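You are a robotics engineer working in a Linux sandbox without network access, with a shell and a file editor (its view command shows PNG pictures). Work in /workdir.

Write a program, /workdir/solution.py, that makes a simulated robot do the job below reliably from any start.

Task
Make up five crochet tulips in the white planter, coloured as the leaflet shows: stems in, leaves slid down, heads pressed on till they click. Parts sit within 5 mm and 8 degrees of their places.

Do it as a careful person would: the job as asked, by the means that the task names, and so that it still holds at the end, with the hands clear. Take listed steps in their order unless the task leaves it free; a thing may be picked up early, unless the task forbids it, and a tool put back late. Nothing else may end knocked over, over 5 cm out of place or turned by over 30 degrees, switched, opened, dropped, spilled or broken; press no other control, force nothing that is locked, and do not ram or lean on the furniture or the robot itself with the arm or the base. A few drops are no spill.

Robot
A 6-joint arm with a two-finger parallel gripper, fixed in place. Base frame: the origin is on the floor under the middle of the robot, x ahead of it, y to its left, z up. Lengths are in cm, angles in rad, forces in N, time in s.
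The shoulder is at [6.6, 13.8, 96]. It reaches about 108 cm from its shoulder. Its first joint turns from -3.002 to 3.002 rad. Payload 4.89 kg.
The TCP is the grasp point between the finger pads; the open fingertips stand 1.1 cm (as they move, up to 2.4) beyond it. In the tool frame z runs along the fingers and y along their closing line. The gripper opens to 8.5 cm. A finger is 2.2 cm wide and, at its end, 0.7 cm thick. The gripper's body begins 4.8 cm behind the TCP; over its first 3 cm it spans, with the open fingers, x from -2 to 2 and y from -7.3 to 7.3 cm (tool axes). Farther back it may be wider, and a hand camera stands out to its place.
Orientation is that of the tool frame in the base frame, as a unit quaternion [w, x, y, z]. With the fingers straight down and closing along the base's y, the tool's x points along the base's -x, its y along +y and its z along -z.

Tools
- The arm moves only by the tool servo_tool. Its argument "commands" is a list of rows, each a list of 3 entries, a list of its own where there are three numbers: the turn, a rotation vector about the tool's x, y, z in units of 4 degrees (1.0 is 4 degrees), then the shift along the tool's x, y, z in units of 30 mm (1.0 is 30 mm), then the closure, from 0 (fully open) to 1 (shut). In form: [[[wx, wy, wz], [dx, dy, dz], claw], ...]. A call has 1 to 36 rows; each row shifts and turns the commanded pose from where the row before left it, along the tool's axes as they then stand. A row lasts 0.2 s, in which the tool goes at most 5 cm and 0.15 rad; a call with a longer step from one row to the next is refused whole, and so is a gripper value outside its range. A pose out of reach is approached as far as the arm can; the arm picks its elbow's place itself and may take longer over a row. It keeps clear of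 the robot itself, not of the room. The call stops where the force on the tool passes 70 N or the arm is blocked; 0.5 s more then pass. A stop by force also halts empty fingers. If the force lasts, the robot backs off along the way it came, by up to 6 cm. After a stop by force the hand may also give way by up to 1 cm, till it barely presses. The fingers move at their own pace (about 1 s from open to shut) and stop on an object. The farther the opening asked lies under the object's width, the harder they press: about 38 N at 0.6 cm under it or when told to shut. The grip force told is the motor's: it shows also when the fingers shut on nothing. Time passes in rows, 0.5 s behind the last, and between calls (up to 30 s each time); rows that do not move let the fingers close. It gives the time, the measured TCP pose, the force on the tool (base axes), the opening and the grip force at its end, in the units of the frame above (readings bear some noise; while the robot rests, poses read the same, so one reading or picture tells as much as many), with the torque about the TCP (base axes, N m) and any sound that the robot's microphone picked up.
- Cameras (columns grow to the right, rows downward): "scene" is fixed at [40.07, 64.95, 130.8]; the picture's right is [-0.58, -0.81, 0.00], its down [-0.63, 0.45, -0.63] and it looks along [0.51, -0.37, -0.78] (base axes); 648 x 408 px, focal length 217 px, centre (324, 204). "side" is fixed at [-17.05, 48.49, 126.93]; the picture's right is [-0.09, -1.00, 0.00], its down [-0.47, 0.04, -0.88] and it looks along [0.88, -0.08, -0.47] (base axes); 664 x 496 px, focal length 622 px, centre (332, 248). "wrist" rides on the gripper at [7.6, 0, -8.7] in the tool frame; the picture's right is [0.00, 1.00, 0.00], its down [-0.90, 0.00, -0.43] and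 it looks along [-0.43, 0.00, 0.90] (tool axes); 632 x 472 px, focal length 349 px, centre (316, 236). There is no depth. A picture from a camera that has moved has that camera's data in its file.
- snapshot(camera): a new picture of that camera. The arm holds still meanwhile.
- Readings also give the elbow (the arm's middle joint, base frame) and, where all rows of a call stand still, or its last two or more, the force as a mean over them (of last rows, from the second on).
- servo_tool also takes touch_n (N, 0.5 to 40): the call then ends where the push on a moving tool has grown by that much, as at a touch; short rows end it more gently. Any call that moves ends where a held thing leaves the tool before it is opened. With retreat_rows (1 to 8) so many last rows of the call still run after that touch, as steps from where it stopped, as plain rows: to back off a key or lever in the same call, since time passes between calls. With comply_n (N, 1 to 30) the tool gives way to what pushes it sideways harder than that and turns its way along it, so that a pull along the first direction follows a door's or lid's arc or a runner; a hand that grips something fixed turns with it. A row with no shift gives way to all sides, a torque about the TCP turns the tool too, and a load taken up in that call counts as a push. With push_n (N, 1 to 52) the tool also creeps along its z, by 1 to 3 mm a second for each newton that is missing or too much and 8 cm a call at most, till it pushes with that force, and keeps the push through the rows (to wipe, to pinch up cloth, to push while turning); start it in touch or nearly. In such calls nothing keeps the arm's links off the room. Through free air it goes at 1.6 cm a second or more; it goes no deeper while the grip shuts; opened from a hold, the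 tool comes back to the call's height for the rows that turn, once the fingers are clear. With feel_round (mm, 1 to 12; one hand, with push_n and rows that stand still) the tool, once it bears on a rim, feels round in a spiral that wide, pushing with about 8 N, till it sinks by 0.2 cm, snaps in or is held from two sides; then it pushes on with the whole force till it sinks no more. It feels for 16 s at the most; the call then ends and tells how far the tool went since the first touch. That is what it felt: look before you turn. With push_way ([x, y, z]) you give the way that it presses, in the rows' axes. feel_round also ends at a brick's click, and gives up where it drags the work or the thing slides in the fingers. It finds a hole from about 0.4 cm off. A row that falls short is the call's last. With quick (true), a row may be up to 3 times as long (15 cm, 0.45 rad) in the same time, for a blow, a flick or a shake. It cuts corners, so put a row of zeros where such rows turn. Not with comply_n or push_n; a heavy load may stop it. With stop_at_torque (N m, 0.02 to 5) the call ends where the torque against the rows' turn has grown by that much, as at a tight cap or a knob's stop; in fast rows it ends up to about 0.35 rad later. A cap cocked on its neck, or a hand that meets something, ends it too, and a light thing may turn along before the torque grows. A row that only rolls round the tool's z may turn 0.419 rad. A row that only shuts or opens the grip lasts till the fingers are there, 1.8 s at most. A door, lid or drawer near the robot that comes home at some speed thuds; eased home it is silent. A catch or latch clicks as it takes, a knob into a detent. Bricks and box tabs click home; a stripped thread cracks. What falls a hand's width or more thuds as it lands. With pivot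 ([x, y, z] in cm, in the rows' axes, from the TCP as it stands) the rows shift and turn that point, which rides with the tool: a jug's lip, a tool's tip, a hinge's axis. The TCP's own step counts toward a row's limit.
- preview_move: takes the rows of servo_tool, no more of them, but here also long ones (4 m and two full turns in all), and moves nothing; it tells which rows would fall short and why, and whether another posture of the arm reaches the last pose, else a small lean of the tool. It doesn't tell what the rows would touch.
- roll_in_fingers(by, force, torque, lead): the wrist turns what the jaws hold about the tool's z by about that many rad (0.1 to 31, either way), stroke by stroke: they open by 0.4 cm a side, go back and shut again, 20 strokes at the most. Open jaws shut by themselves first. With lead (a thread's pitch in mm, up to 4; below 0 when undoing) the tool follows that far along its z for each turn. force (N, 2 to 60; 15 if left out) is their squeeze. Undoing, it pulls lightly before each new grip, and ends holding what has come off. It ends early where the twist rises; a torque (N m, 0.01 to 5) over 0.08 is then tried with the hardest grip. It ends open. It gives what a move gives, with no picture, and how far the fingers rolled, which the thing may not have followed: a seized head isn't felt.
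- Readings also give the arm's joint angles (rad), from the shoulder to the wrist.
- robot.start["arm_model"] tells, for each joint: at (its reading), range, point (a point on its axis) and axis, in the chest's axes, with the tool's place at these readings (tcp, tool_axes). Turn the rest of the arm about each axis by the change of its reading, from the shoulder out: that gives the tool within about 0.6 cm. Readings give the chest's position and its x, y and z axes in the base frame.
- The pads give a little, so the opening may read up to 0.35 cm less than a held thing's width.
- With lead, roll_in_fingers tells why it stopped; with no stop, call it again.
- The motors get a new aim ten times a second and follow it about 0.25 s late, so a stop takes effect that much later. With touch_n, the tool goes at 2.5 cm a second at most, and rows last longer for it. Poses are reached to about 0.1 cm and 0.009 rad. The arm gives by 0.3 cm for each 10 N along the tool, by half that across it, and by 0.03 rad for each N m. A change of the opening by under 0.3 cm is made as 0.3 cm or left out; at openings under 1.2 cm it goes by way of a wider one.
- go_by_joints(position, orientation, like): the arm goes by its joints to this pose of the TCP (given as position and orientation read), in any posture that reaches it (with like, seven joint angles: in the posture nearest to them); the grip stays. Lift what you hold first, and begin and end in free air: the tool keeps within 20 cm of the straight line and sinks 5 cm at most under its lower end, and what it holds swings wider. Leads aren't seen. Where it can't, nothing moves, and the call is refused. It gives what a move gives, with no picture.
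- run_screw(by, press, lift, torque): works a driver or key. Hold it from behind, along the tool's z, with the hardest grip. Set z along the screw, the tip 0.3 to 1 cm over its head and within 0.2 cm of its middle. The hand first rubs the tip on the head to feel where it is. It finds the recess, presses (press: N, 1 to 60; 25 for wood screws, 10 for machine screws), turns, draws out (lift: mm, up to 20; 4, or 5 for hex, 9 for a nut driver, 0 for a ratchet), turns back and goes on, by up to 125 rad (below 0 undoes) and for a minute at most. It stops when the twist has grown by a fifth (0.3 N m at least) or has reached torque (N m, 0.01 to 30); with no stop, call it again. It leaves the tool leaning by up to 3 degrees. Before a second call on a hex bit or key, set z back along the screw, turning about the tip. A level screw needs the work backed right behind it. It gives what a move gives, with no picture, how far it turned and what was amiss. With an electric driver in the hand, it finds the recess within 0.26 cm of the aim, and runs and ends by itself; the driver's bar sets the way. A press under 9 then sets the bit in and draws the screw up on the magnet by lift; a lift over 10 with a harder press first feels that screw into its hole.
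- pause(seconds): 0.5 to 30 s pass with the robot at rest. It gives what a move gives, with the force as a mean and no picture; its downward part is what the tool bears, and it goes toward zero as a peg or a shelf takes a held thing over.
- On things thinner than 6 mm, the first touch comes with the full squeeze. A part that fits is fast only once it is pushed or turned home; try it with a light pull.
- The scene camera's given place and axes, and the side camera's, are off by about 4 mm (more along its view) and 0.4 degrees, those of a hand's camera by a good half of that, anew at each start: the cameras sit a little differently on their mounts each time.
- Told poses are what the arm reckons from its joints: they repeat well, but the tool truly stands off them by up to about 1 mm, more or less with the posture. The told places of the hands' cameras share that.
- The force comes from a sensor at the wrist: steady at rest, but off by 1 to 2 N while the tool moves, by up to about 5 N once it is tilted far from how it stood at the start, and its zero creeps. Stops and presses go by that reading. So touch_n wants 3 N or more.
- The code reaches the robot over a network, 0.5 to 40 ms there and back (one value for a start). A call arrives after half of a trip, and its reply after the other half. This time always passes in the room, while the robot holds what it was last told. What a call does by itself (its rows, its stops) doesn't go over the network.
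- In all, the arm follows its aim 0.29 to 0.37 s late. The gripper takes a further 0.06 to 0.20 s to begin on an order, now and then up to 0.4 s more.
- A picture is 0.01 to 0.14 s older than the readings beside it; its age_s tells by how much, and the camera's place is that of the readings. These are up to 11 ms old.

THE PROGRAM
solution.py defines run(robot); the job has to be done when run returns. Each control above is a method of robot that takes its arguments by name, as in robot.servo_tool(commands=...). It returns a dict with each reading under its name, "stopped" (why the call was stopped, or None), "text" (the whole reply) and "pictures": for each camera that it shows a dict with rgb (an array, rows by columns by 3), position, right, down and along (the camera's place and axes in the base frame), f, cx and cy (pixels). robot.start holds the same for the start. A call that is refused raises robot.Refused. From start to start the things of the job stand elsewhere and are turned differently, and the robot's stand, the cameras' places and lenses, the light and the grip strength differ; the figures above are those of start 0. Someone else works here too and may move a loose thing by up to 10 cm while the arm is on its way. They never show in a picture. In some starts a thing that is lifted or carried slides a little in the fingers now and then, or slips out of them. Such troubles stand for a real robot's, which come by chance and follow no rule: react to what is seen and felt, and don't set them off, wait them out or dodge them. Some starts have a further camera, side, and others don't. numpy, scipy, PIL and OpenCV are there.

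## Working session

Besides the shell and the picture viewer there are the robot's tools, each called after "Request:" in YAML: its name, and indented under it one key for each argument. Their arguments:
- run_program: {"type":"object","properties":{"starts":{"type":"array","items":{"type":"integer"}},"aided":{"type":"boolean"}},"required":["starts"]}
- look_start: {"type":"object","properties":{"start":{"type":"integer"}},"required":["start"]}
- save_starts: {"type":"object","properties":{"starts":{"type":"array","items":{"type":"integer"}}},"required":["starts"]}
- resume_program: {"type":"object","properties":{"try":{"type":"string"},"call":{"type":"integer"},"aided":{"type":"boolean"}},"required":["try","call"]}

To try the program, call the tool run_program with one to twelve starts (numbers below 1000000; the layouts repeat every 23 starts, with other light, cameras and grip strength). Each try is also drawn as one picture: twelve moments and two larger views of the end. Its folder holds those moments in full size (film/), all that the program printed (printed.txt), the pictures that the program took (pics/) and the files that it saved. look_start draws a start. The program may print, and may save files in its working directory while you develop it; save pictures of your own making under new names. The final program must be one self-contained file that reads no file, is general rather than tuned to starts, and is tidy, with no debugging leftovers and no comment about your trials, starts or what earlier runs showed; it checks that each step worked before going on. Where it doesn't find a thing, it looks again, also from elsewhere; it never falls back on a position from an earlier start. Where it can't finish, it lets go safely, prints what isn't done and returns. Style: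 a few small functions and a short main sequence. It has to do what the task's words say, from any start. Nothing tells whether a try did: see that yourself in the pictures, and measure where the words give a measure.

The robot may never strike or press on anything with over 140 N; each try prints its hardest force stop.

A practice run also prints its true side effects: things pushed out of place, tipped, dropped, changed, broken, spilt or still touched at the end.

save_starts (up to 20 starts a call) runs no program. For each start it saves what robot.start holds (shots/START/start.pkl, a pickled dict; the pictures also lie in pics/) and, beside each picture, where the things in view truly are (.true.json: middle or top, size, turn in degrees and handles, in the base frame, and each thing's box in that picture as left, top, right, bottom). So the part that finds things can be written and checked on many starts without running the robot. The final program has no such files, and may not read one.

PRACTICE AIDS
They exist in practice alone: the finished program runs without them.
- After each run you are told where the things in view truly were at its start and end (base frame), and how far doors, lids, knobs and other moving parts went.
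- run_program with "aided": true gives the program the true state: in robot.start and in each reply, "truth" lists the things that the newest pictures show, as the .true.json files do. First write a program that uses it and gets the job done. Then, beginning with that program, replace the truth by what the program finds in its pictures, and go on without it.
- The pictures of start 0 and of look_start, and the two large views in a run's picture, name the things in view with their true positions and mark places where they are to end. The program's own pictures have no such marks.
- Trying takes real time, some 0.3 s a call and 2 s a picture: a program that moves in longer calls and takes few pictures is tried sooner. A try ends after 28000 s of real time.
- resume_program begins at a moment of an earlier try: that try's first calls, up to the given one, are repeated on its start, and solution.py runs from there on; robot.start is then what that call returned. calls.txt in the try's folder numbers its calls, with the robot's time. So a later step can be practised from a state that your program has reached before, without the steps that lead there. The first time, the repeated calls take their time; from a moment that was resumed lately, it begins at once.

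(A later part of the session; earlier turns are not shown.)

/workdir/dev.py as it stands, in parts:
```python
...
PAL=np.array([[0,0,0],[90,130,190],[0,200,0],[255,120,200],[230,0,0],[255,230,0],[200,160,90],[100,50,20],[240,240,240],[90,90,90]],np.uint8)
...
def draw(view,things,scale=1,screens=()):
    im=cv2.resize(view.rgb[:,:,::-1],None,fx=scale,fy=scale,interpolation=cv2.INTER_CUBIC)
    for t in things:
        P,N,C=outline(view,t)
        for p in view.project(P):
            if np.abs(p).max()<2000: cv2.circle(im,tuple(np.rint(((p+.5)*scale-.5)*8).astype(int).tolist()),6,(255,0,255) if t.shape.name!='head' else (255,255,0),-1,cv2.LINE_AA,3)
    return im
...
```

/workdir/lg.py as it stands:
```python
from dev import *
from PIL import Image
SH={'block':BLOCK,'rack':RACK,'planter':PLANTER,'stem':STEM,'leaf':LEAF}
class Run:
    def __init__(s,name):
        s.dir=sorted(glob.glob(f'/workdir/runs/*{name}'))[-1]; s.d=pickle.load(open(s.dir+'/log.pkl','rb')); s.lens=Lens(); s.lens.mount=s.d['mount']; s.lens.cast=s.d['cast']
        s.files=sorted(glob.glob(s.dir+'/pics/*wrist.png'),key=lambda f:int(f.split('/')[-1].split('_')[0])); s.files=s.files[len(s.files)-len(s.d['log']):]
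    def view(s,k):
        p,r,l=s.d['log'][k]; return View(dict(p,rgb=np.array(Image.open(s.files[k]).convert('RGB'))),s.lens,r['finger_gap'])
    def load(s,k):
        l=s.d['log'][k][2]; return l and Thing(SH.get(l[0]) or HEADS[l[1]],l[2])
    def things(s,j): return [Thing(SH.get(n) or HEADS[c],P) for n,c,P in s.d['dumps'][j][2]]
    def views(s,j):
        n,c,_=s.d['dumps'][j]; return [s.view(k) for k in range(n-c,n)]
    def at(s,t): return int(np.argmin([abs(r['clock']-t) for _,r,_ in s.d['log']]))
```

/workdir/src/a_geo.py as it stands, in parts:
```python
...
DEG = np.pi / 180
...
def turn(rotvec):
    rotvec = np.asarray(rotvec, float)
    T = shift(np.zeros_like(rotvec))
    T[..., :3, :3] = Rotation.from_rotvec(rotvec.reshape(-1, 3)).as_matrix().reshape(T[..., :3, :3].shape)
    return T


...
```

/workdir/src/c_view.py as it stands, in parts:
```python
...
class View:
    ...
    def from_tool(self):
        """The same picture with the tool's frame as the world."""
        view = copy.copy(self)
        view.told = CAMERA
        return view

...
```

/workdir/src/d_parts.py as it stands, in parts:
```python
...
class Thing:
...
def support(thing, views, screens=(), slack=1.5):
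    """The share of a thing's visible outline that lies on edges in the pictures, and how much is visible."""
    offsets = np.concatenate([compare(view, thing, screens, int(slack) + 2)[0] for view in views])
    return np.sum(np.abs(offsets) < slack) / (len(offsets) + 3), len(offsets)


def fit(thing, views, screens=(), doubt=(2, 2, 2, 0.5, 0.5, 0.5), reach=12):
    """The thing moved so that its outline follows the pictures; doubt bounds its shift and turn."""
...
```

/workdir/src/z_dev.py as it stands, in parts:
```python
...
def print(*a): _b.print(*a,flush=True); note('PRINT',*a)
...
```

View /workdir/runs/018_start2/film.png

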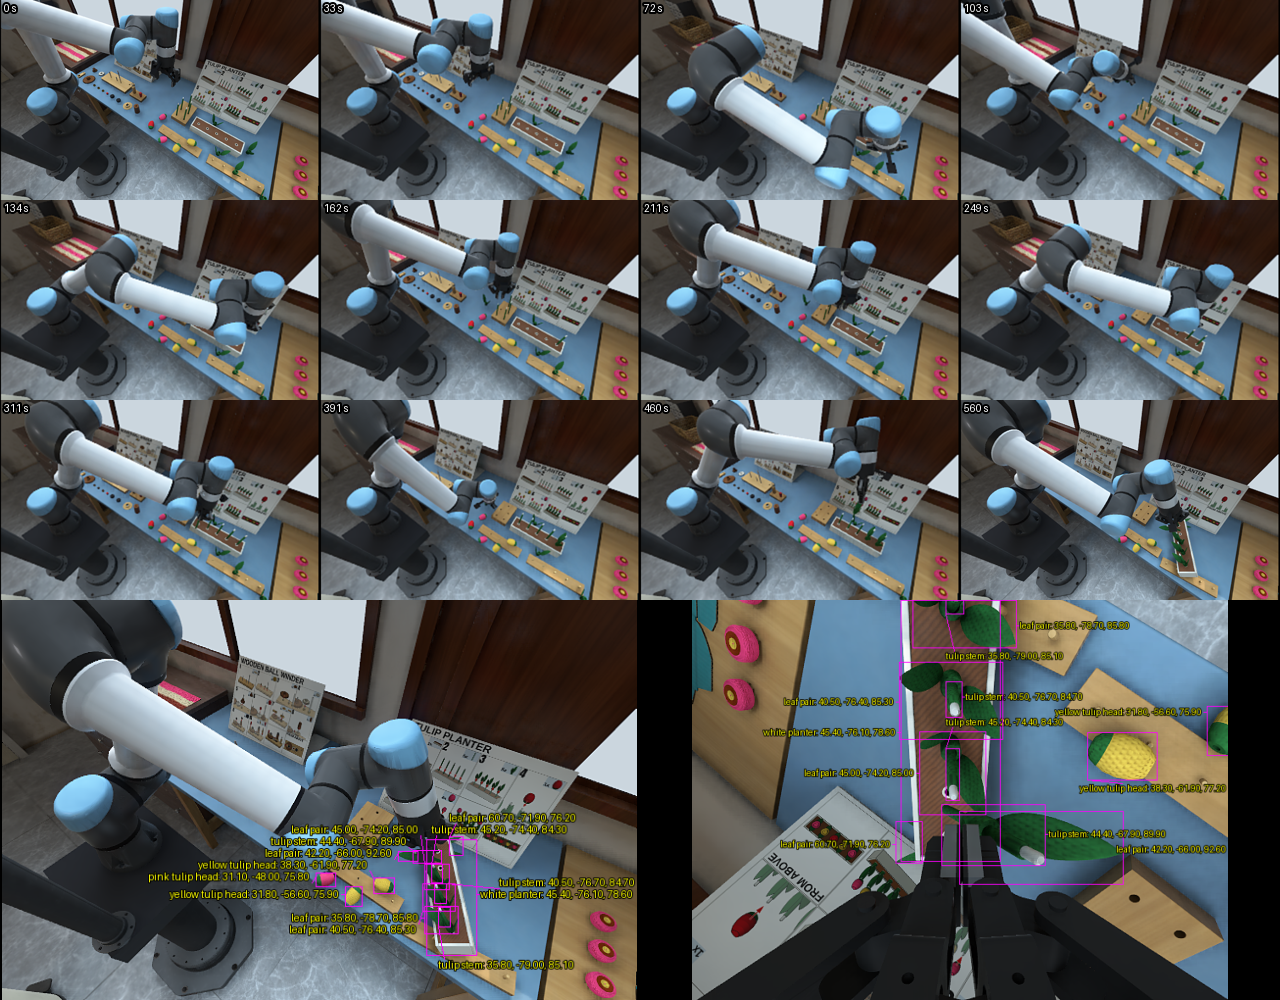

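```bash
cd /workdir && ls runs/018_start2 | head; grep -n "" runs/018_start2/calls.txt | sed -n '262,280p' | cut -c1-250; echo; cut -c1-330 runs/018_start16/notes.txt | grep -v '^ \(peck\|mouth\|look stem\|home\)' | sed -n '1,80p'
```

```text
calls.txt
film
film.png
log.pkl
notes.txt
pics
printed.txt
solution.py
262:262 519.0 s snapshot
263:263 520.4 s servo_tool
264:264 521.3 s servo_tool
265:265 527.4 s servo_tool
266:266 530.3 s servo_tool
267:267 531.6 s servo_tool
268:268 532.9 s servo_tool
269:269 534.6 s servo_tool
270:270 536.1 s servo_tool
271:271 536.2 s snapshot
272:272 537.8 s servo_tool
273:273 537.8 s snapshot
274:274 539.2 s servo_tool
275:275 542.1 s servo_tool
276:276 543.7 s servo_tool
277:277 547.4 s servo_tool
278:278 548.4 s servo_tool
279:279 549.3 s servo_tool
280:280 550.2 s servo_tool

STUDY pic 11 19 things; weakest [0.77 0.78 0.8 ]
SHIFT leaf [ 41.52 -82.65  75.26] to [ 65.9  -20.96  77.11] 2.2 99 True 0.0
 look leaf [ 41.52 -82.65  75.26] [ 0.08 -0.02 -0.01] [ 0.94 61.  ]
 grasp 2.05 41.2 [-0.03 -0.    0.07] [-0.3, 0.0, 1.4]
 load [ 0.1   0.01 -0.03] [-0.24  1.55  0.36] [ 0.72 22.  ]
 down [ 0.04 -0.03  0.1 ]
 left [-0.04 -0.07  0.06] [-0.09 -0.37 -2.89] [ 0.93 55.  ]
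SHIFT leaf [ 62.75 -57.5   75.3 ] to [ 72.   -22.01  80.24] 1.09 38 False 0.0
 look leaf [ 62.75 -57.5   75.3 ] [ 0.06 -0.03 -0.  ] [ 0.93 68.  ]
 grasp 0.07 33.9 [0.04 0.28 0.01] [-0.1, 0.3, 1.2]
 load [ 0.    0.06 -0.07] [-1.12  0.3   0.23] [ 0.94 81.  ]
 down [-0.   -0.04  0.04]
 left [-0.02 -0.05 -0.01] [-0.07 -0.15 -1.  ] [ 0.92 68.  ]
PLACE stem 4 grip 12 [0.23 0.23 0.  ] t 124.5
 grasp 0.8 41.5 [ 0.14 -0.02 -0.05] [-0.1, 0.3, 1.0]
 load [-0.14  0.02 -0.09] [ 0.03 -0.39  0.01] [ 0.79 83.  ]
 left [-0.04  0.05  0.01] [-0.08 -0.27  1.85] [ 0.74 28.  ]
PLACE stem 3 grip 12 [0.23 0.23 0.  ] t 165.8
 grasp 0.8 41.4 [-0.01  0.04  0.  ] [0.1, 0.7, 0.4]
 load [ 0.    0.02 -0.04] [-0.01 -0.47  0.03] [ 0.9 84. ]
 left [-0.25  0.26  0.07] [-1.18 -1.31  0.86] [ 0.79 30.  ]
PLACE stem 2 grip 12 [0.23 0.23 0.  ] t 203.5
 grasp 0.8 42.1 [-0.11  0.04 -0.06] [-0.2, 0.3, 0.1]
 load [0.08 0.02 0.06] [ 0.08 -0.39  0.01] [ 0.9 87. ]
 left [ 0.06  0.01 -0.01] [-0.14  0.28 -0.77] [ 0.7 27. ]
PLACE stem 1 grip 12 [0.23 0.23 0.  ] t 239.4
 grasp 0.8 41.7 [ 0.01  0.05 -0.  ] [-0.4, 0.6, 0.0]
 load [-0.02  0.02 -0.03] [ 0.08 -0.43  0.04] [ 0.91 84.  ]
 left [ 0.03  0.01 -0.  ] [-0.4  -0.14  0.02] [ 0.76 26.  ]
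PLACE stem 0 grip 12 [0.23 0.23 0.  ] t 272.5
 grasp 0.8 41.8 [-0.02  0.13 -0.01] [0.0, 1.2, 0.6]
 load [-0.05  0.02  0.01] [ 0.03 -0.19  0.02] [ 0.92 82.  ]
 left [ 0.05 -0.09  0.  ] [ 0.17  0.07 -5.59] [ 0.74 28.  ]
PLACE leaf 4 grip 1 [0.39 0.95 0.08] t 307.4
 look leaf [ 74.77 -22.05  75.3 ] [-0.04  0.04 -0.01] [ 0.91 51.  ]
 grasp 0.07 33.9 [ 0.01 -0.15 -0.13] [-0.1, -0.2, 2.0]
 load [0.04 0.03 0.14] [0.03 0.58 0.53] [  0.91 134.  ]
 left [-0.03  0.18 -0.04] [ 0.01  0.66 -1.09] [ 0.7 51. ]
PLACE leaf 3 grip 1 [0.62 0.79 0.08] t 353.1
 look leaf [ 36.43 -72.43  75.36] [ 0.06  0.01 -0.  ] [ 0.82 52.  ]
 grasp 0.2 35.0 [0.02 0.03 0.01] [0.3, -0.6, 1.8]
 load [-0.    0.15  0.13] [ 1.18  0.04 -1.69] [  0.88 134.  ]
 left [ 0.06  0.06 -0.04] [ 0.31  0.04 16.36] [ 0.86 41.  ]
MEND leaf 3 35 0.8338396782810623
 look leaf [ 53.84 -63.45  80.58] [-0.04  0.03 -0.01] [ 0.75 65.  ]
 grasp 0.2 35.1 [-0.03 -0.01 -0.06] [-0.5, 0.5, -0.2]
STOPPED clock: 418.9 | position: [60.04, -63.3, 94.26] | orientation: [-0.133, -0.693, 0.697, 0.13] | wrist_force: [-0.1, 0.1, -1.2] | moment: [0.02, 0.02, -0.01] | finger_gap: 1.48 | grasp_force: 0.0 | joint angles: [-0.939, 1.274, 0.0, 0.023, 1.073, 1.871, -2.47] | elbow: [30.61, -32.39, 108.42] | out of reach, approached as f
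PRINT Looking again: the arm was held up
STOPPED clock: 420.1 | position: [60.1, -63.16, 94.89] | orientation: [-0.133, -0.693, 0.697, 0.127] | wrist_force: [-0.4, 0.2, -1.1] | moment: [-0.01, 0.0, 0.0] | finger_gap: 1.48 | grasp_force: 0.0 | joint angles: [-0.937, 1.267, 0.0, 0.019, 1.068, 1.871, -2.47] | elbow: [30.6, -32.3, 108.72] | out of reach, approached as far 
PRINT Looking again: the arm was held up
STOPPED clock: 421.3 | position: [60.23, -63.06, 95.53] | orientation: [-0.131, -0.694, 0.698, 0.123] | wrist_force: [-0.5, 0.6, -0.9] | moment: [-0.06, -0.03, 0.02] | finger_gap: 1.48 | grasp_force: 0.1 | joint angles: [-0.937, 1.26, 0.0, 0.019, 1.068, 1.866, -2.47] | elbow: [30.49, -32.2, 109.01] | out of reach, approached as 
PRINT Looking again: the arm was held up
STOPPED clock: 422.5 | position: [60.4, -62.84, 96.13] | orientation: [-0.135, -0.693, 0.698, 0.121] | wrist_force: [-0.1, 0.1, -1.1] | moment: [0.02, 0.02, 0.0] | finger_gap: 1.48 | grasp_force: 0.1 | joint angles: [-0.932, 1.253, 0.0, 0.019, 1.065, 1.873, -2.464] | elbow: [30.6, -32.0, 109.3] | out of reach, approached as far 
PRINT Looking again: the arm was held up
STOPPED clock: 423.7 | position: [60.49, -62.71, 96.79] | orientation: [-0.133, -0.693, 0.699, 0.116] | wrist_force: [-0.5, 0.4, -0.8] | moment: [-0.04, -0.05, 0.0] | finger_gap: 1.48 | grasp_force: 0.0 | joint angles: [-0.932, 1.244, 0.0, 0.021, 1.066, 1.868, -2.466] | elbow: [30.6, -31.9, 109.6] | out of reach, approached as f
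PRINT Looking again: the arm was held up
STOPPED clock: 424.9 | position: [60.53, -62.57, 97.47] | orientation: [0.133, 0.697, -0.695, -0.114] | wrist_force: [-0.3, -0.2, -0.9] | moment: [0.04, -0.03, -0.03] | finger_gap: 1.48 | grasp_force: 0.0 | joint angles: [-0.93, 1.236, 0.0, 0.019, 1.061, 1.868, -2.473] | elbow: [30.62, -31.81, 110.01] | out of reach, approached 
PRINT Looking again: the arm was held up
STOPPED clock: 426.3 | position: [60.71, -62.38, 98.07] | orientation: [-0.134, -0.696, 0.697, 0.11] | wrist_force: [-0.4, 0.3, -0.5] | moment: [-0.01, -0.05, 0.01] | finger_gap: 1.48 | grasp_force: 0.0 | joint angles: [-0.927, 1.213, 0.0, 0.052, 1.079, 1.868, -2.47] | elbow: [30.5, -31.4, 110.92] | out of reach, approached as f
PRINT Looking again: the arm was held up
STOPPED clock: 427.4 | position: [60.81, -62.18, 98.72] | orientation: [0.135, 0.697, -0.696, -0.108] | wrist_force: [-0.2, 0.6, -1.1] | moment: [-0.08, 0.01, 0.02] | finger_gap: 1.48 | grasp_force: 0.1 | joint angles: [-0.925, 1.22, 0.0, 0.019, 1.058, 1.868, -2.47] | elbow: [30.61, -31.5, 110.6] | out of reach, approached as fa
PRINT Not done: the leaf of tulip 1.
PRINT Not done: the leaf of tulip 2.
PRINT Not done: the leaf of tulip 3.
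PRINT Not done: the head of tulip 3.
PRINT Not done: the head of tulip 2.
PRINT Not done: the head of tulip 4.
PRINT Not done: the head of tulip 1.
PRINT Not done: the head of tulip 5.
END 427.4
```

View /workdir/runs/018_start16/film.png

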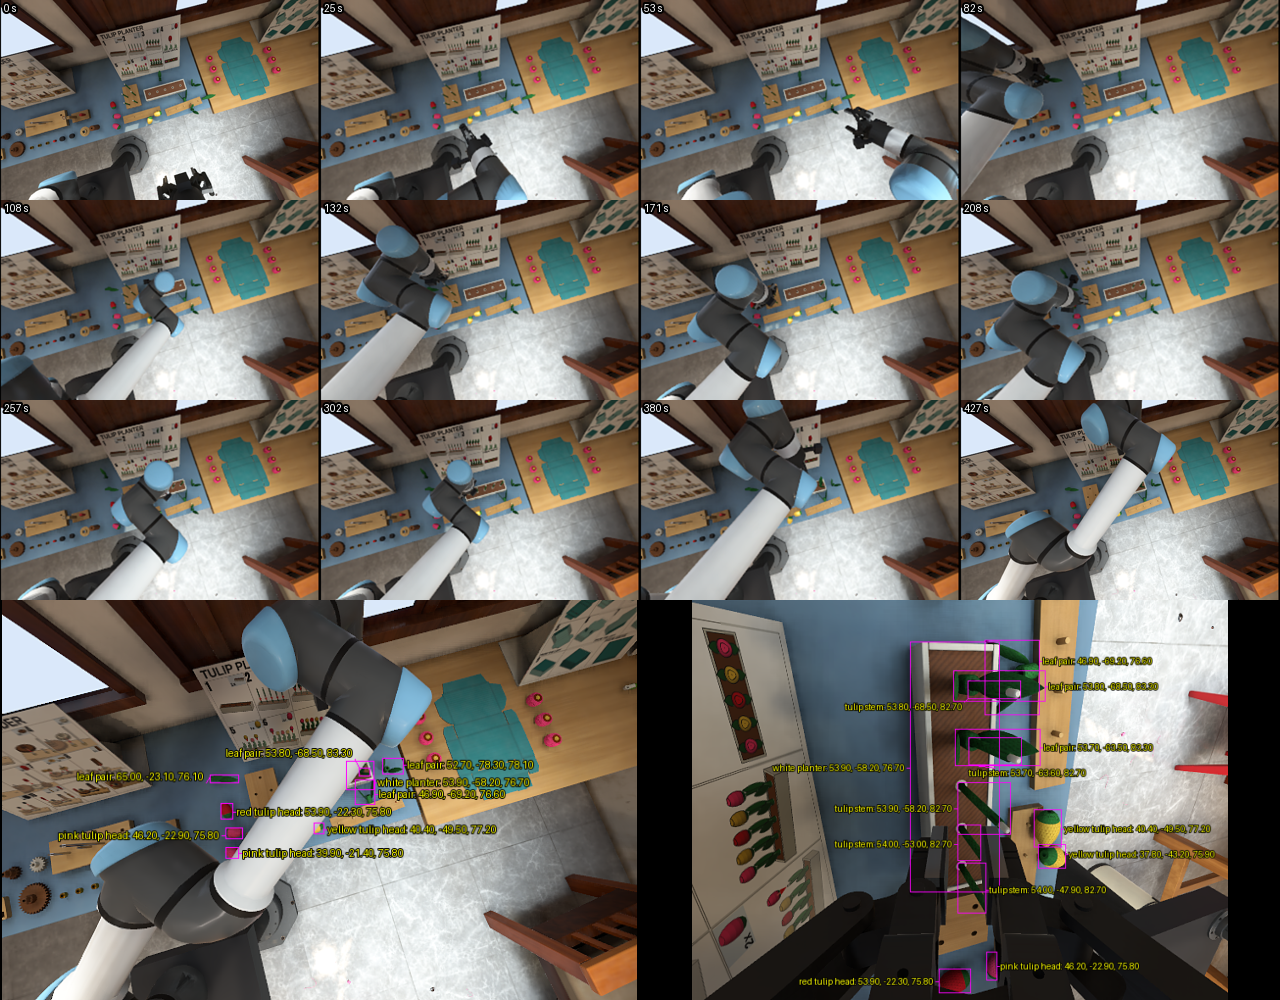

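```bash
cd /workdir; for s in 16 21 1 18 0; do echo == $s; awk '/^(PLACE|MEND|SHIFT)/{p=($2=="leaf")} p' runs/018_start$s/notes.txt | grep -v '^  row\|look\|STOPPED\|PRINT Not\|held up\|STUDY' | cut -c1-110 | head -48; done
```

```text
== 16
SHIFT leaf [ 41.52 -82.65  75.26] to [ 65.9  -20.96  77.11] 2.2 99 True 0.0
 grasp 2.05 41.2 [-0.03 -0.    0.07] [-0.3, 0.0, 1.4]
 load [ 0.1   0.01 -0.03] [-0.24  1.55  0.36] [ 0.72 22.  ]
 down [ 0.04 -0.03  0.1 ]
 left [-0.04 -0.07  0.06] [-0.09 -0.37 -2.89] [ 0.93 55.  ]
SHIFT leaf [ 62.75 -57.5   75.3 ] to [ 72.   -22.01  80.24] 1.09 38 False 0.0
 grasp 0.07 33.9 [0.04 0.28 0.01] [-0.1, 0.3, 1.2]
 load [ 0.    0.06 -0.07] [-1.12  0.3   0.23] [ 0.94 81.  ]
 down [-0.   -0.04  0.04]
 left [-0.02 -0.05 -0.01] [-0.07 -0.15 -1.  ] [ 0.92 68.  ]
PLACE leaf 4 grip 1 [0.39 0.95 0.08] t 307.4
 grasp 0.07 33.9 [ 0.01 -0.15 -0.13] [-0.1, -0.2, 2.0]
 load [0.04 0.03 0.14] [0.03 0.58 0.53] [  0.91 134.  ]
 mouth [-0.04  0.    0.02] [ 0.72 36.  ] [0.02 0.02 0.05]
 peck [0. 0.] [-0.01  0.19 -2.2 ] [-1.0, 1.9, -1.2] 
 home [ 0.02  0.08 -0.16] [-0.7, -0.1, 1.1] 
 left [-0.03  0.18 -0.04] [ 0.01  0.66 -1.09] [ 0.7 51. ]
PLACE leaf 3 grip 1 [0.62 0.79 0.08] t 353.1
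 grasp 0.2 35.0 [0.02 0.03 0.01] [0.3, -0.6, 1.8]
 load [-0.    0.15  0.13] [ 1.18  0.04 -1.69] [  0.88 134.  ]
 mouth [-0.35  0.37  0.03] [ 0.63 38.  ] [0.03 0.02 0.05]
 peck [0. 0.] [ 0.03 -0.03 -2.14] [-0.7, 1.3, -0.5] 
 home [-0.26  0.22  6.3 ] [-0.5, 1.1, -1.3] 
 left [ 0.06  0.06 -0.04] [ 0.31  0.04 16.36] [ 0.86 41.  ]
MEND leaf 3 35 0.8338396782810623
 grasp 0.2 35.1 [-0.03 -0.01 -0.06] [-0.5, 0.5, -0.2]
 home [ 0.02  0.02 -0.06] [0.7, 0.3, 2.7] 
END 427.4
== 21
PLACE leaf 4 grip 20 [0.48 0.93 0.08] t 263.7
 grasp 0.06 31.0 [-0.17 -0.02  0.16] [0.2, -0.7, 1.9]
 load [ 0.21 -0.03 -0.14] [ 1.39 -1.34  2.  ] [  0.92 222.  ]
 mouth [-0.06 -0.1   0.01] [ 0.81 61.  ] [0.03 0.01 0.04]
 peck [0. 0.] [-0.06  0.02 -2.12] [-0.7, 0.7, -0.8] 
 home [ 0.02 -0.08 -0.15] [-0.6, 0.6, 0.6] 
 left [ 0.02 -0.06 -0.03] [ 0.53  0.4  -1.95] [ 0.81 87.  ]
PLACE leaf 3 grip 41 [0.39 0.96 0.08] t 307.0
 grasp 0.19 32.1 [-0.06  0.04 -0.01] [0.0, -2.1, 1.3]
 load [0.09 0.06 0.06] [-2.94 -1.41 -4.01] [  0.92 222.  ]
 mouth [ 0.03 -0.04  0.02] [ 0.71 60.  ] [0.01 0.03 0.04]
 peck [0. 0.] [ 0.04 -0.03 -2.26] [-1.1, -1.6, -0.6] 
 home [ 0.04 -0.07 -0.19] [-1.3, -0.9, 1.5] 
 left [ 0.1  -0.   -0.03] [-0.35 -0.5   1.78] [ 0.84 85.  ]
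PLACE leaf 2 grip 61 [0.29 1.11 0.  ] t 351.1
 grasp 0.06 30.9 [ 0.02 -0.07 -0.03] [0.1, -0.9, 1.2]
 load [0.   0.   0.08] [-0.06  0.2   2.2 ] [  0.9 171. ]
 mouth [-0.08  0.02  0.02] [ 0.76 47.  ] [0.03 0.01 0.05]
 peck [0. 0.] [ 0.04  0.06 -2.26] [-0.3, 1.1, 0.5] 
 home [ 0.03  0.   -0.19] [-1.6, 0.0, 1.5] 
 left [ 0.08  0.04 -0.08] [ 0.24 -0.09  0.38] [ 0.78 64.  ]
PLACE leaf 1 grip 41 [0.43 1.69 0.08] t 395.2
 grasp 0.06 30.6 [-0.12 -0.02  0.2 ] [-0.3, -1.6, 1.5]
 load [ 0.1   0.02 -0.06] [-1.03 -0.47  0.42] [  0.82 226.  ]
 mouth [-0.45 -0.06  0.03] [ 0.57 60.  ] [0.01 0.03 0.04]
 peck [0. 0.] [-0.    0.15 -2.21] [-1.3, -1.5, -0.9] 
 home [-0.02  0.1  -0.28] [-2.1, -1.8, -0.3] 
 left [ 0.   -0.08 -0.02] [-0.03 -0.52 -6.14] [ 0.87 66.  ]
MEND leaf 1 18 0.5919545423983039
 grasp 0.19 32.6 [ 0.05 -0.    0.04] [-1.0, 1.7, -0.5]
 home [ 0.08 -0.01 -0.1 ] [-1.4, 1.1, -0.2] 
 left [-0.04 -0.01 -0.  ] [ 0.66  0.67 -0.78] [ 0.82 87.  ]
PLACE leaf 0 grip 41 [0.46 0.92 0.08] t 457.1
 grasp 0.19 32.1 [ 0.01  0.05 -0.  ] [-1.6, 0.6, -1.5]
 load [-0.01  0.05  0.03] [-3.12 -1.79 -4.1 ] [  0.99 220.  ]
 mouth [-0.03  0.06  0.01] [ 0.78 61.  ] [0.01 0.02 0.04]
 peck [0. 0.] [-0.    0.11 -2.3 ] [-0.1, 0.9, 1.1] 
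 home [-0.02 -0.   -0.16] [0.0, 1.3, 1.4] 
 left [-0.09  0.08  0.01] [0.43 0.45 2.1 ] [ 0.85 85.  ]
MEND leaf 4 3 1.0833814453638926
 grasp 0.19 31.9 [ 0.01  0.02 -0.04] [-0.2, -2.7, 1.4]
 home [-0.09  0.02  0.59] [-1.4, -3.2, -0.8] 
 left [ 0.    0.02 -0.01] [-0.1  -0.04  6.05] [ 0.14 62.  ]
PRINT Looking again: the leaf has not stayed where it was put
PRINT Looking again: there is no clear way
PRINT Looking again: there is no clear way
PRINT Looking again: there is no clear way
PRINT Looking again: there is no clear way
== 1
SHIFT leaf [ 67.27 -83.52  75.38] to [ 80.29 -23.92  81.06] 1.08 3 False 0.0
 grasp 0.2 32.3 [-0.08  0.04 -0.05] [2.4, 1.0, 2.0]
 load [0.06 0.07 0.09] [ 1.29 -0.95 -0.03] [ 0.95 54.  ]
 down [-0.01 -0.01 -0.06]
 left [ 0.07 -0.1  -0.02] [-0.41 -0.14  1.31] [ 0.93 57.  ]
PLACE leaf 4 grip 41 [0.39 0.71 0.08] t 332.6
 grasp 0.07 30.4 [ 0.03  0.09 -0.05] [1.9, 0.4, 1.5]
 load [ 0.09  0.03 -0.07] [-0.33  1.04  0.62] [  0.63 220.  ]
 mouth [0.1  0.07 0.07] [ 0.78 61.  ] [0.02 0.03 0.04]
 peck [0. 0.] [ 0.07  0.05 -0.96] [2.2, -0.2, 2.2] 
 peck [-0.04  0.04] [-0.04  0.01 -2.29] [1.9, 0.4, 1.3] 
 home [-0.05  0.02  0.19] [2.8, -0.1, 1.7] 
 left [ 0.04 -0.14 -0.01] [ 0.32 -0.43 -0.73] [ 0.82 87.  ]
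PLACE leaf 3 grip 41 [0.39 0.9  0.08] t 378.2
 grasp 0.2 32.0 [-0.04  0.05 -0.05] [1.4, 0.3, 1.4]
 load [0.05 0.08 0.08] [-2.66 -1.66 -4.01] [  0.95 222.  ]
 mouth [ 0.13 -0.05  0.05] [ 0.75 61.  ] [0.02 0.03 0.04]
 peck [0. 0.] [ 0.13 -0.12 -2.28] [2.2, 0.2, 0.9] 
 home [ 0.04 -0.04 -0.26] [1.7, -0.3, 1.6] 
 left [ 0.06 -0.11 -0.02] [ 0.43 -0.31 -0.21] [ 0.81 88.  ]
PLACE leaf 2 grip 41 [0.4  0.8  0.08] t 417.3
 grasp 0.16 32.2 [-0.06  0.08  0.03] [2.0, 0.3, 1.5]
 load [ 0.09  0.05 -0.05] [-2.64 -0.96 -4.07] [  0.88 224.  ]
 mouth [ 0.17 -0.05  0.02] [ 0.75 61.  ] [0.02 0.03 0.04]
 peck [0. 0.] [ 0.07 -0.14 -2.31] [1.6, -0.5, 0.9] 
 home [ 0.09 -0.1  -0.18] [1.6, 0.3, 3.0] 
 left [ 0.1  -0.07 -0.02] [0.65 0.01 0.71] [ 0.76 88.  ]
PLACE leaf 1 grip 1 [0.39 0.88 0.08] t 457.9
 grasp 0.07 30.5 [-0.05 -0.01  0.01] [1.2, -0.3, 0.5]
 load [-0.03  0.04  0.07] [0.04 0.87 0.4 ] [  0.88 136.  ]
 mouth [0.15 0.02 0.  ] [ 0.71 38.  ] [0.02 0.02 0.05]
 peck [0. 0.] [-0.08  0.02 -2.26] [-0.3, 0.1, -0.7] 
 home [ 0.06 -0.04 -0.23] [0.0, 0.6, 2.6] 
 left [-0.02 -0.01 -0.08] [-0.03 -0.74 -1.63] [ 0.88 54.  ]
SHIFT leaf [ 59.69 -69.41  75.25] to [ 84.94 -24.03  77.36] 7.02 101 True 0.3
 grasp 1.92 39.2 [ 0.08 -0.   -0.25] [0.4, -0.9, 2.3]
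 load [-0.1   0.02  0.18] [-1.07  2.28  0.97] [ 0.88 22.  ]
 down [ 0.   -0.07  0.15]
 left [-0.15 -0.04  0.03] [-0.4  -0.18 -1.21] [ 0.82 63.  ]
PLACE leaf 0 grip 1 [0.62 0.73 0.08] t 530.3
 grasp 0.07 31.2 [-0.   -0.05  0.01] [1.0, -0.4, 1.0]
 load [-0.17  0.02 -0.05] [0.17 4.59 0.24] [  0.82 123.  ]
 mouth [0.18 0.11 0.02] [ 0.68 38.  ] [0.02 0.02 0.05]
 peck [0. 0.] [ 0.03 -0.01 -2.15] [0.1, -0.1, -0.1] 
 home [-0.02  0.02 -0.18] [0.0, -1.1, 0.7] 
 left [ 0.03  0.01 -0.05] [ 0.35 -0.57 -0.05] [ 0.83 55.  ]
== 18
PLACE leaf 4 grip 41 [0.39 0.85 0.08] t 280.8
 grasp 0.09 18.2 [ 0.19 -0.03 -0.09] [0.1, -0.9, -0.7]
 load [-0.24 -0.04  0.13] [-0.45 -1.02  0.27] [  0.95 212.  ]
 mouth [ 0.06 -0.05  0.05] [ 0.82 58.  ] [0.02 0.03 0.04]
 peck [0. 0.] [-0.01  0.06 -1.33] [0.8, -0.7, -0.3] 
 peck [-0.04  0.04] [-0.06  0.04 -1.34] [0.6, -0.6, 0.1] 
 peck [ 0.01 -0.08] [ 0.03 -0.02 -2.18] [0.7, -0.6, -1.2] 
 home [-0.03  0.03 -0.2 ] [0.5, -1.2, 0.1] 
 left [ 0.05  0.07 -0.03] [-0.03 -0.51  1.19] [ 0.85 82.  ]
PLACE leaf 3 grip 41 [0.39 0.71 0.08] t 328.7
 grasp 0.09 18.2 [-0.05  0.08 -0.14] [0.1, -0.7, -0.6]
 load [-0.01  0.02  0.14] [-1.22 -1.16  0.45] [  0.95 218.  ]
 mouth [ 0.11 -0.11 -0.01] [ 0.7 58. ] [0.02 0.03 0.04]
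 peck [0. 0.] [-0.04 -0.06 -2.15] [0.8, -0.9, -1.3] 
 home [-0.05 -0.14 -0.12] [0.2, -0.5, 0.4] 
 left [-0.1  -0.13 -0.02] [ 0.14 -0.42  0.44] [ 0.81 81.  ]
PLACE leaf 2 grip 39 [0.37 1.62 0.  ] t 368.8
 grasp 0.19 19.8 [-0.02 -0.01  0.02] [0.5, 0.1, -0.9]
 load [ 0.02  0.12 -0.02] [-2.32 -0.76 -3.08] [  0.87 172.  ]
 mouth [-0.26 -0.38  0.01] [ 0.71 45.  ] [0.02 0.03 0.05]
 peck [0. 0.] [-0.07  0.06 -2.29] [0.7, -0.3, -0.7] 
 home [-0.06  0.03 -0.35] [0.7, -0.4, -0.7] 
 left [ 0.03  0.01 -0.04] [-0.36 -0.23 -1.37] [ 0.83 49.  ]
PLACE leaf 1 grip 41 [3.58 1.   0.08] t 411.4
 grasp 0.19 19.5 [ 0.05  0.05 -0.01] [0.5, -0.4, -1.1]
 load [-0.05  0.04  0.03] [-2.57 -1.56 -3.26] [  0.85 214.  ]
 mouth [ 0.06 -0.08  0.02] [ 0.77 58.  ] [0.02 0.03 0.04]
 peck [0. 0.] [-0.09  0.03 -2.15] [0.6, -0.4, -0.9] 
 home [-0.07  0.02 -0.16] [0.9, -1.0, -1.0] 
 left [-0.09  0.03 -0.03] [-0.02 -0.43  1.39] [ 0.85 81.  ]
SHIFT leaf [ 57.21 -78.07  75.25] to [ 53.02 -19.77  76.59] 5.58 148 True 0.0
 grasp 0.09 18.4 [-0.02  0.08 -0.02] [0.3, -4.1, -1.3]
 load [-0.11 -0.04 -0.02] [ 0.12  0.79 -0.08] [ 0.66 32.  ]
 down [-0.01  0.03 -0.01]
 left [-0.07  0.03  0.02] [-0.26 -0.49  0.08] [ 0.83 90.  ]
PLACE leaf 0 grip 52 [1.45 1.11 0.58] t 498.9
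 grasp 0.09 18.6 [ 0.04  0.08 -0.07] [-0.6, 0.0, 0.4]
 load [ 0.   -0.02  0.03] [-0.15 -1.44  0.8 ] [  0.93 232.  ]
 mouth [ 0.25 -0.61  0.  ] [ 0.16 82.  ] [0.02 0.05 0.06]
PRINT Looking again: the planter or its stem is not where it was
 load [-0.04 -0.01  0.21] [ 0.5  -1.39  0.42] [  0.89 232.  ]
 mouth [ 0.06 -0.2   0.05] [ 0.6 83. ] [0.01 0.03 0.03]
 peck [0. 0.] [ 0.    0.11 -2.36] [0.9, -0.1, -2.6] 
 home [ 0.01  0.02 -0.14] [0.9, -0.3, -1.5] 
 left [ 0.06  0.17 -0.05] [-1.44 -1.12  2.46] [ 0.69 94.  ]
== 0
PLACE leaf 4 grip 1 [0.39 0.88 0.08] t 272.7
 grasp 0.2 31.4 [ 0.07  0.03 -0.05] [0.1, -1.2, -0.2]
 load [-0.03  0.07  0.06] [ 1.16 -0.54 -1.62] [  0.94 138.  ]
 mouth [0.04 0.06 0.01] [ 0.73 38.  ] [0.02 0.01 0.05]
 peck [0. 0.] [ 0.05 -0.01 -1.24] [1.1, -2.0, 1.7] 
 peck [-0.04  0.04] [-0.    0.03 -1.24] [1.6, -1.6, 1.4] 
 peck [ 0.01 -0.08] [ 0.02 -0.13 -1.25] [1.0, -1.7, 1.0] 
 peck [0.06 0.08] [ 0.09  0.1  -1.26] [1.1, -2.6, 1.2] 
 peck [-0.12 -0.02] [-0.1  -0.03 -2.23] [1.1, -2.2, 0.7] 
 home [-0.    0.   -0.11] [0.4, -1.9, 3.6] 
 left [-0.01  0.02 -0.03] [ 0.37 -0.3   1.04] [ 0.91 52.  ]
PLACE leaf 3 grip 41 [0.39 1.01 0.08] t 323.7
 grasp 0.09 30.0 [-0.09  0.   -0.07] [0.9, -2.3, 0.4]
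 load [0.02 0.03 0.08] [-0.85 -0.73  0.4 ] [  0.88 227.  ]
 mouth [ 0.06 -0.03  0.05] [ 0.71 60.  ] [0.03 0.01 0.04]
 peck [0. 0.] [-0.09  0.04 -2.27] [-1.1, 0.8, -1.0] 
 home [-0.09 -0.12 -0.16] [1.4, -1.8, 2.1] 
 left [-0.13 -0.02 -0.04] [ 0.28 -0.31  0.3 ] [ 0.84 84.  ]
PLACE leaf 2 grip 41 [0.39 0.96 0.08] t 365.9
 grasp 0.2 31.4 [-0.01  0.02  0.08] [1.2, -2.1, 1.6]
 load [-0.02  0.05 -0.02] [-2.26 -1.42 -3.54] [  0.89 221.  ]
 mouth [ 0.02 -0.01  0.08] [ 0.73 61.  ] [0.03 0.01 0.04]
 peck [0. 0.] [ 0.02 -0.06 -2.26] [-1.2, 0.6, -0.8] 
 home [ 0.08  0.01 -0.18] [-2.0, -0.3, 2.9] 
 left [ 0.01 -0.03 -0.01] [ 0.01 -0.01  0.62] [ 0.74 88.  ]
PLACE leaf 1 grip 1 [0.39 1.   0.08] t 412.3
 grasp 0.2 30.7 [0.03 0.01 0.06] [1.1, -2.5, 0.5]
 load [-0.04  0.09 -0.03] [ 0.72 -0.89 -1.18] [  0.87 140.  ]
 mouth [-0.05  0.04 -0.01] [ 0.73 38.  ] [0.02 0.01 0.05]
 peck [0. 0.] [ 0.07  0.14 -2.15] [1.1, -2.0, 0.4] 
 home [ 0.09  0.1  -0.08] [-0.5, -2.5, 4.2] 
 left [0.06 0.09 0.01] [ 0.25 -0.48  1.39] [ 0.82 53.  ]
PLACE leaf 0 grip 39 [0.64 1.44 0.  ] t 451.2
 grasp 0.2 30.9 [-0.06 -0.03 -0.  ] [1.1, -1.9, 1.1]
 load [ 0.07  0.15 -0.05] [-2.46 -0.6  -3.23] [  0.83 183.  ]
 mouth [-0.06  0.06  0.06] [ 0.74 47.  ] [0.03 0.01 0.05]
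 peck [0. 0.] [-0.01  0.01 -1.23] [0.2, 0.0, 0.2] 
 peck [-0.04  0.04] [-0.06  0.05 -1.24] [0.2, -0.8, 0.8] 
 peck [ 0.01 -0.08] [ 0.04 -0.1  -1.26] [-0.1, -0.1, 0.1] 
 peck [0.06 0.08] [-0.05  0.01 -2.23] [0.1, -0.6, -0.2] 
 home [-0.03 -0.02 -0.37] [-0.1, -0.2, -0.9] 
 left [-0.02  0.01 -0.03] [ 0.23 -0.45 -2.02] [ 0.82 58.  ]
```

```bash
cd /workdir && grep -A200 'PLACE head 2' runs/018_start21/notes.txt | grep -v 'row stem\|PRINT Not' | cut -c1-130 | head -75
```

```text
PLACE head 2 grip 7 [0.57 0.53 0.09] t 506.5
 look head [ 47.07 -49.12  75.88] [-0.04 -0.03 -0.03] [ 0.93 57.  ]
 grasp 3.55 38.3 [-0.01 -0.08 -0.06] [-1.4, -0.4, -0.4]
 load [ 0.01 -0.    0.06] [-0.49  0.41  0.8 ] [  0.88 139.  ]
 mouth [ 0.27 -0.02  0.04] [  0.67 147.  ] [0.01 0.03 0.01]
 peck [0. 0.] [-0.04  0.   -0.77] [-2.0, -3.4, -2.5] 
 press 6 [0.01 0.01 0.01] [-2.8, -2.4, -1.5] snap
 left [ 0.08 -0.12  0.07] [ 0.43  0.8  15.08] [ 0.85 58.  ]
PLACE head 3 grip 9 [0.45 0.39 0.07] t 545.6
 look head [ 43.04 -43.87  75.84] [-0.03  0.02 -0.03] [ 0.9 57. ]
 grasp 3.55 38.9 [ 0.02  0.18 -0.2 ] [-0.1, 1.3, 0.6]
 load [-0.04  0.    0.18] [-0.5  -0.86  0.81] [  0.86 135.  ]
 mouth [0.16 0.01 0.04] [  0.57 120.  ] [0.03 0.01 0.02]
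 peck [0. 0.] [-0.01 -0.02 -0.75] [0.6, -2.5, 1.7] 
 press 6 [ 0.06 -0.06  0.04] [1.0, -2.8, 1.4] snap
 left [-0.05  0.06  0.15] [-0.8  -0.36 -7.7 ] [ 0.92 56.  ]
SHIFT head [ 32.51 -81.53  75.86] to [ 32.79 -77.19  77.23] 1.86 29 False 0.0
 look head [ 32.51 -81.53  75.86] [-0.04 -0.01 -0.03] [ 0.93 56.  ]
 grasp 3.55 39.3 [ 0.05 -0.   -0.01] [-1.1, -1.1, 0.9]
 load [-0.09 -0.04  0.09] [ 0.11 -1.05  0.31] [ 0.9 57. ]
 down [-0.02 -0.04  0.01]
 left [ 0.39 -0.19 -0.04] [ 0.37 -0.13  0.1 ] [ 0.9 55. ]
PLACE head 1 grip 7 [0.45 0.5  0.09] t 619.9
 look head [ 33.22 -77.23  75.69] [-0.    0.02 -0.01] [ 0.93 58.  ]
 grasp 3.46 39.1 [ 0.06  0.07 -0.09] [-0.2, -0.9, 1.5]
 load [-0.04  0.    0.06] [-0.27  1.29  0.06] [  0.97 123.  ]
 mouth [-0.07 -0.11  0.04] [  0.61 145.  ] [0.01 0.02 0.01]
 peck [0. 0.] [-0.01 -0.03 -0.65] [-1.8, -3.8, -2.1] 
 press 6 [-0.01 -0.03  0.02] [-2.4, -2.5, -2.4] snap
 left [ 0.   -0.15  0.1 ] [0.53 0.88 3.65] [ 0.87 58.  ]
PLACE head 4 grip 25 [0.7  0.43 0.27] t 661.4
 look head [ 27.55 -43.65  75.88] [-0.01 -0.03 -0.01] [ 0.81 44.  ]
 grasp 3.52 39.3 [-0.05 -0.04  0.01] [-1.1, 0.0, -1.2]
 load [ 0.07 -0.06  0.13] [-1.23 -1.35 -1.99] [  0.67 110.  ]
  slid [ 0.57 -0.11  0.03] [ 5.2  46.3   2.54] 0.8
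 mouth [ 0.06 -0.03  0.03] [ 0.55 37.  ] [0.02 0.01 0.06]
 peck [0. 0.] [-0.05 -0.05 -0.3 ] [-0.8, -1.9, 0.7] 
 peck [-0.09  0.08] [-0.07  0.05 -0.32] [-0.6, -2.0, 0.6] 
 peck [ 0.01 -0.17] [ 0.07 -0.13 -0.27] [-0.7, -2.0, 0.9] 
 peck [0.13 0.16] [ 0.14  0.12 -0.22] [-0.9, -1.9, 1.0] 
 peck [-0.24 -0.04] [-0.27 -0.05 -0.41] [-0.3, -2.0, 0.8] 
 peck [ 0.23 -0.14] [ 0.28 -0.17 -0.21] [-0.7, -1.9, 0.7] 
 peck [-0.08  0.28] [-0.1   0.31 -0.28] [-0.7, -1.8, 0.9] 
 peck [-0.15 -0.28] [-0.11 -0.27 -0.34] [-0.7, -1.9, 0.5] 
 peck [0.32 0.12] [ 0.35  0.1  -0.16] [-0.5, -1.9, 1.2] 
 peck [-0.33  0.14] [-0.31  0.22 -0.42] [-0.4, -1.9, 1.3] 
 peck [ 0.16 -0.34] [ 0.13 -0.38 -0.26] [-0.6, -1.9, 1.1] 
 peck [0.12 0.38] [ 0.06  0.32 -0.2 ] [-0.6, -1.6, 0.8] 
 peck [-0.36 -0.21] [-0.44 -0.21 -0.53] [-0.6, -1.8, 0.6] 
 press 6 [0.09 0.02 0.64] [-0.7, -1.5, 1.1] 
 press 12 [ 0.05 -0.05  0.53] [-0.7, -1.5, 0.4] 
 press 20 [ 0.05 -0.1  -0.2 ] [-2.7, -2.7, 14.2] 
 press 30 [-0.12 -0.11 -0.72] [-5.6, -3.8, 10.4] 
 press 40 [-0.22 -0.13 -1.01] [-6.8, -2.9, 11.7] 
 left [0. 0. 0.] [ 0. -0.  0.] [ 0. 40.]
PRINT Looking again: the head has not stayed where it was put
  row leaf [10.5  -0.02  5.17] [-0.16  0.07 -7.53] 0.93 0.0
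  row leaf [ 5.18 -0.    5.19] [ 0.06  0.18 -3.24] 0.82 0.0
  row leaf [-0.03 -0.01  5.19] [ 0.16 -0.02  0.68] 0.84 0.0
  row leaf [-5.18 -0.03  5.19] [0.27 0.   3.42] 0.88 0.03
  row leaf [-10.37  -0.1    5.18] [ 0.01 -0.07 -2.89] 0.96 0.01
  row head [ 0.03  0.01 14.7 ] [-0.7   1.08 -0.89] 0.77 0.04
  row head [ 5.17  0.01 14.74] [-0.14 -1.15 -0.71] 0.68 0.0
  row head [-5.17  0.01 14.68] [1.43 0.4  2.61] 0.77 0.0
  row head [10.96 -0.16 14.89] [ 0.2  -0.4  -2.63] 0.02 0.34
STUDY pic 80 19 things; weakest [0.03 0.31 0.39]
MEND leaf 4 3 1.0833814453638926
 look leaf [ 15.79 -78.78  80.5 ] [ 0.06  0.   -0.  ] [ 0.81 51.  ]
 grasp 0.19 31.9 [ 0.01  0.02 -0.04] [-0.2, -2.7, 1.4]
 home [-0.09  0.02  0.59] [-1.4, -3.2, -0.8] 
 left [ 0.    0.02 -0.01] [-0.1  -0.04  6.05] [ 0.14 62.  ]
PRINT Looking again: the leaf has not stayed where it was put
  row leaf [ 5.16 -0.09  5.24] [ -0.18   0.04 -19.98] 0.74 0.0
  row leaf [-0.04 -0.    5.23] [ 0.16 -0.16  0.05] 0.84 0.0
  row leaf [-5.15 -0.04  5.22] [ 0.12  0.08 -0.54] 0.87 0.0
```

View /workdir/runs/018_start21/film.png

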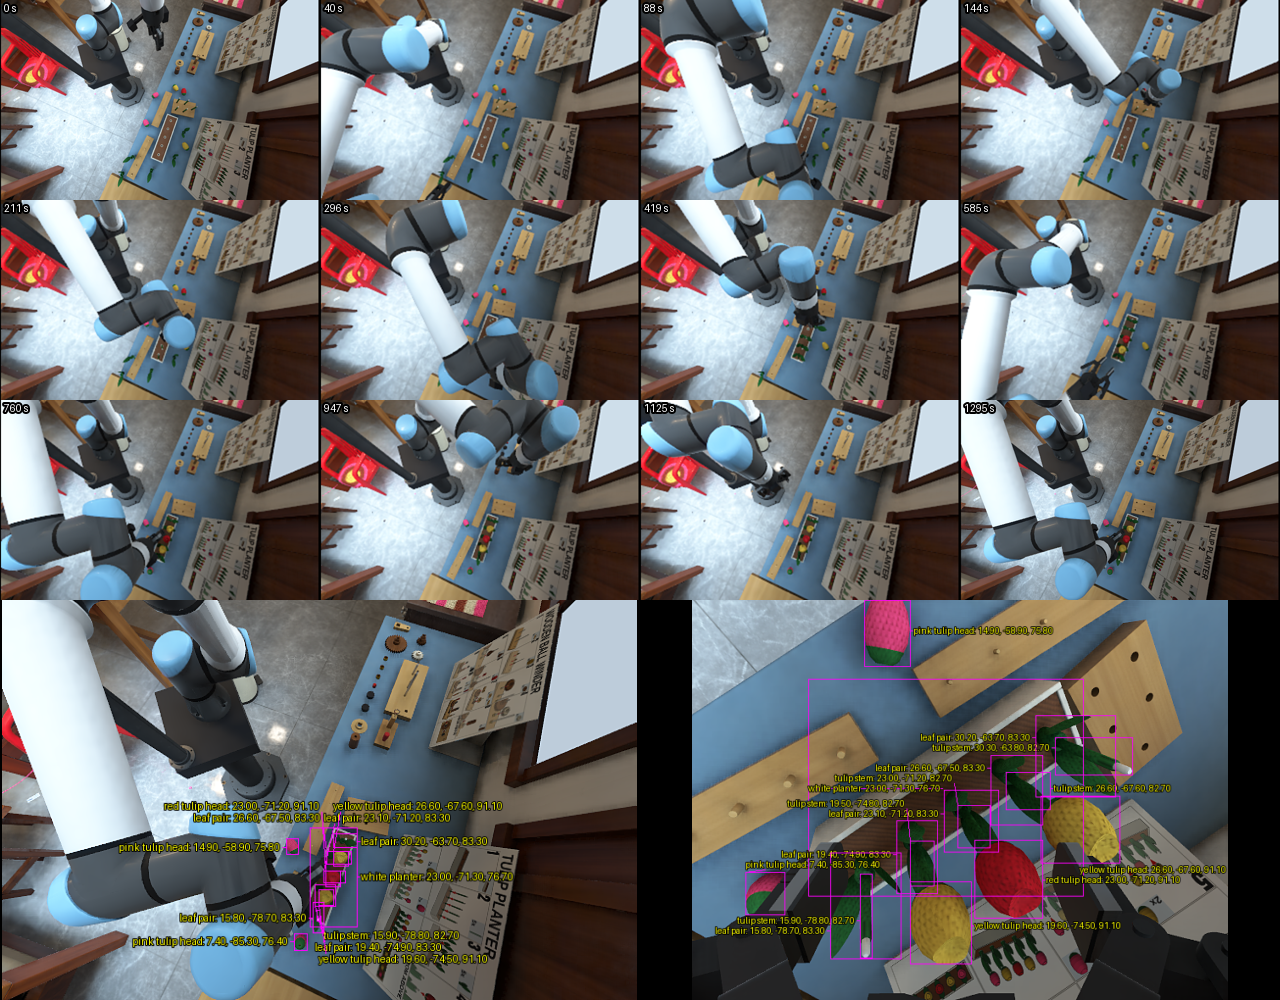

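```bash
cd /workdir && export OMP_NUM_THREADS=1 OPENBLAS_NUM_THREADS=1 && cat > t7.py <<'E'
from lg import *
r=Run('018_start21'); log=r.d['log']
ks=[k for k in range(len(log)) if log[k][2] and 661<log[k][1]['clock']<720]; print(ks)
tiles=[]
for k in ks[:2]:
    v=r.view(k).from_tool(); L=r.load(k)
    tiles.append(draw(v,[L],1.2)); 
V=[r.view(k).from_tool() for k in ks[:2]]
o=fit(Thing(L.shape,turn(38*DEG*Y)@L.pose),V,(),(1,.15,1,.05,.3,.05),40); print(support(o,V,slack=2.5))
cv2.imwrite('v/a.png',np.vstack([np.hstack(tiles),np.hstack([draw(V[0],[o],1.2),cv2.resize(PAL[V[0].labels][:,:,::-1],None,fx=1.2,fy=1.2)])]))
E
python t7.py
```

```text
[68, 69]
(np.float64(0.8), 92)
```

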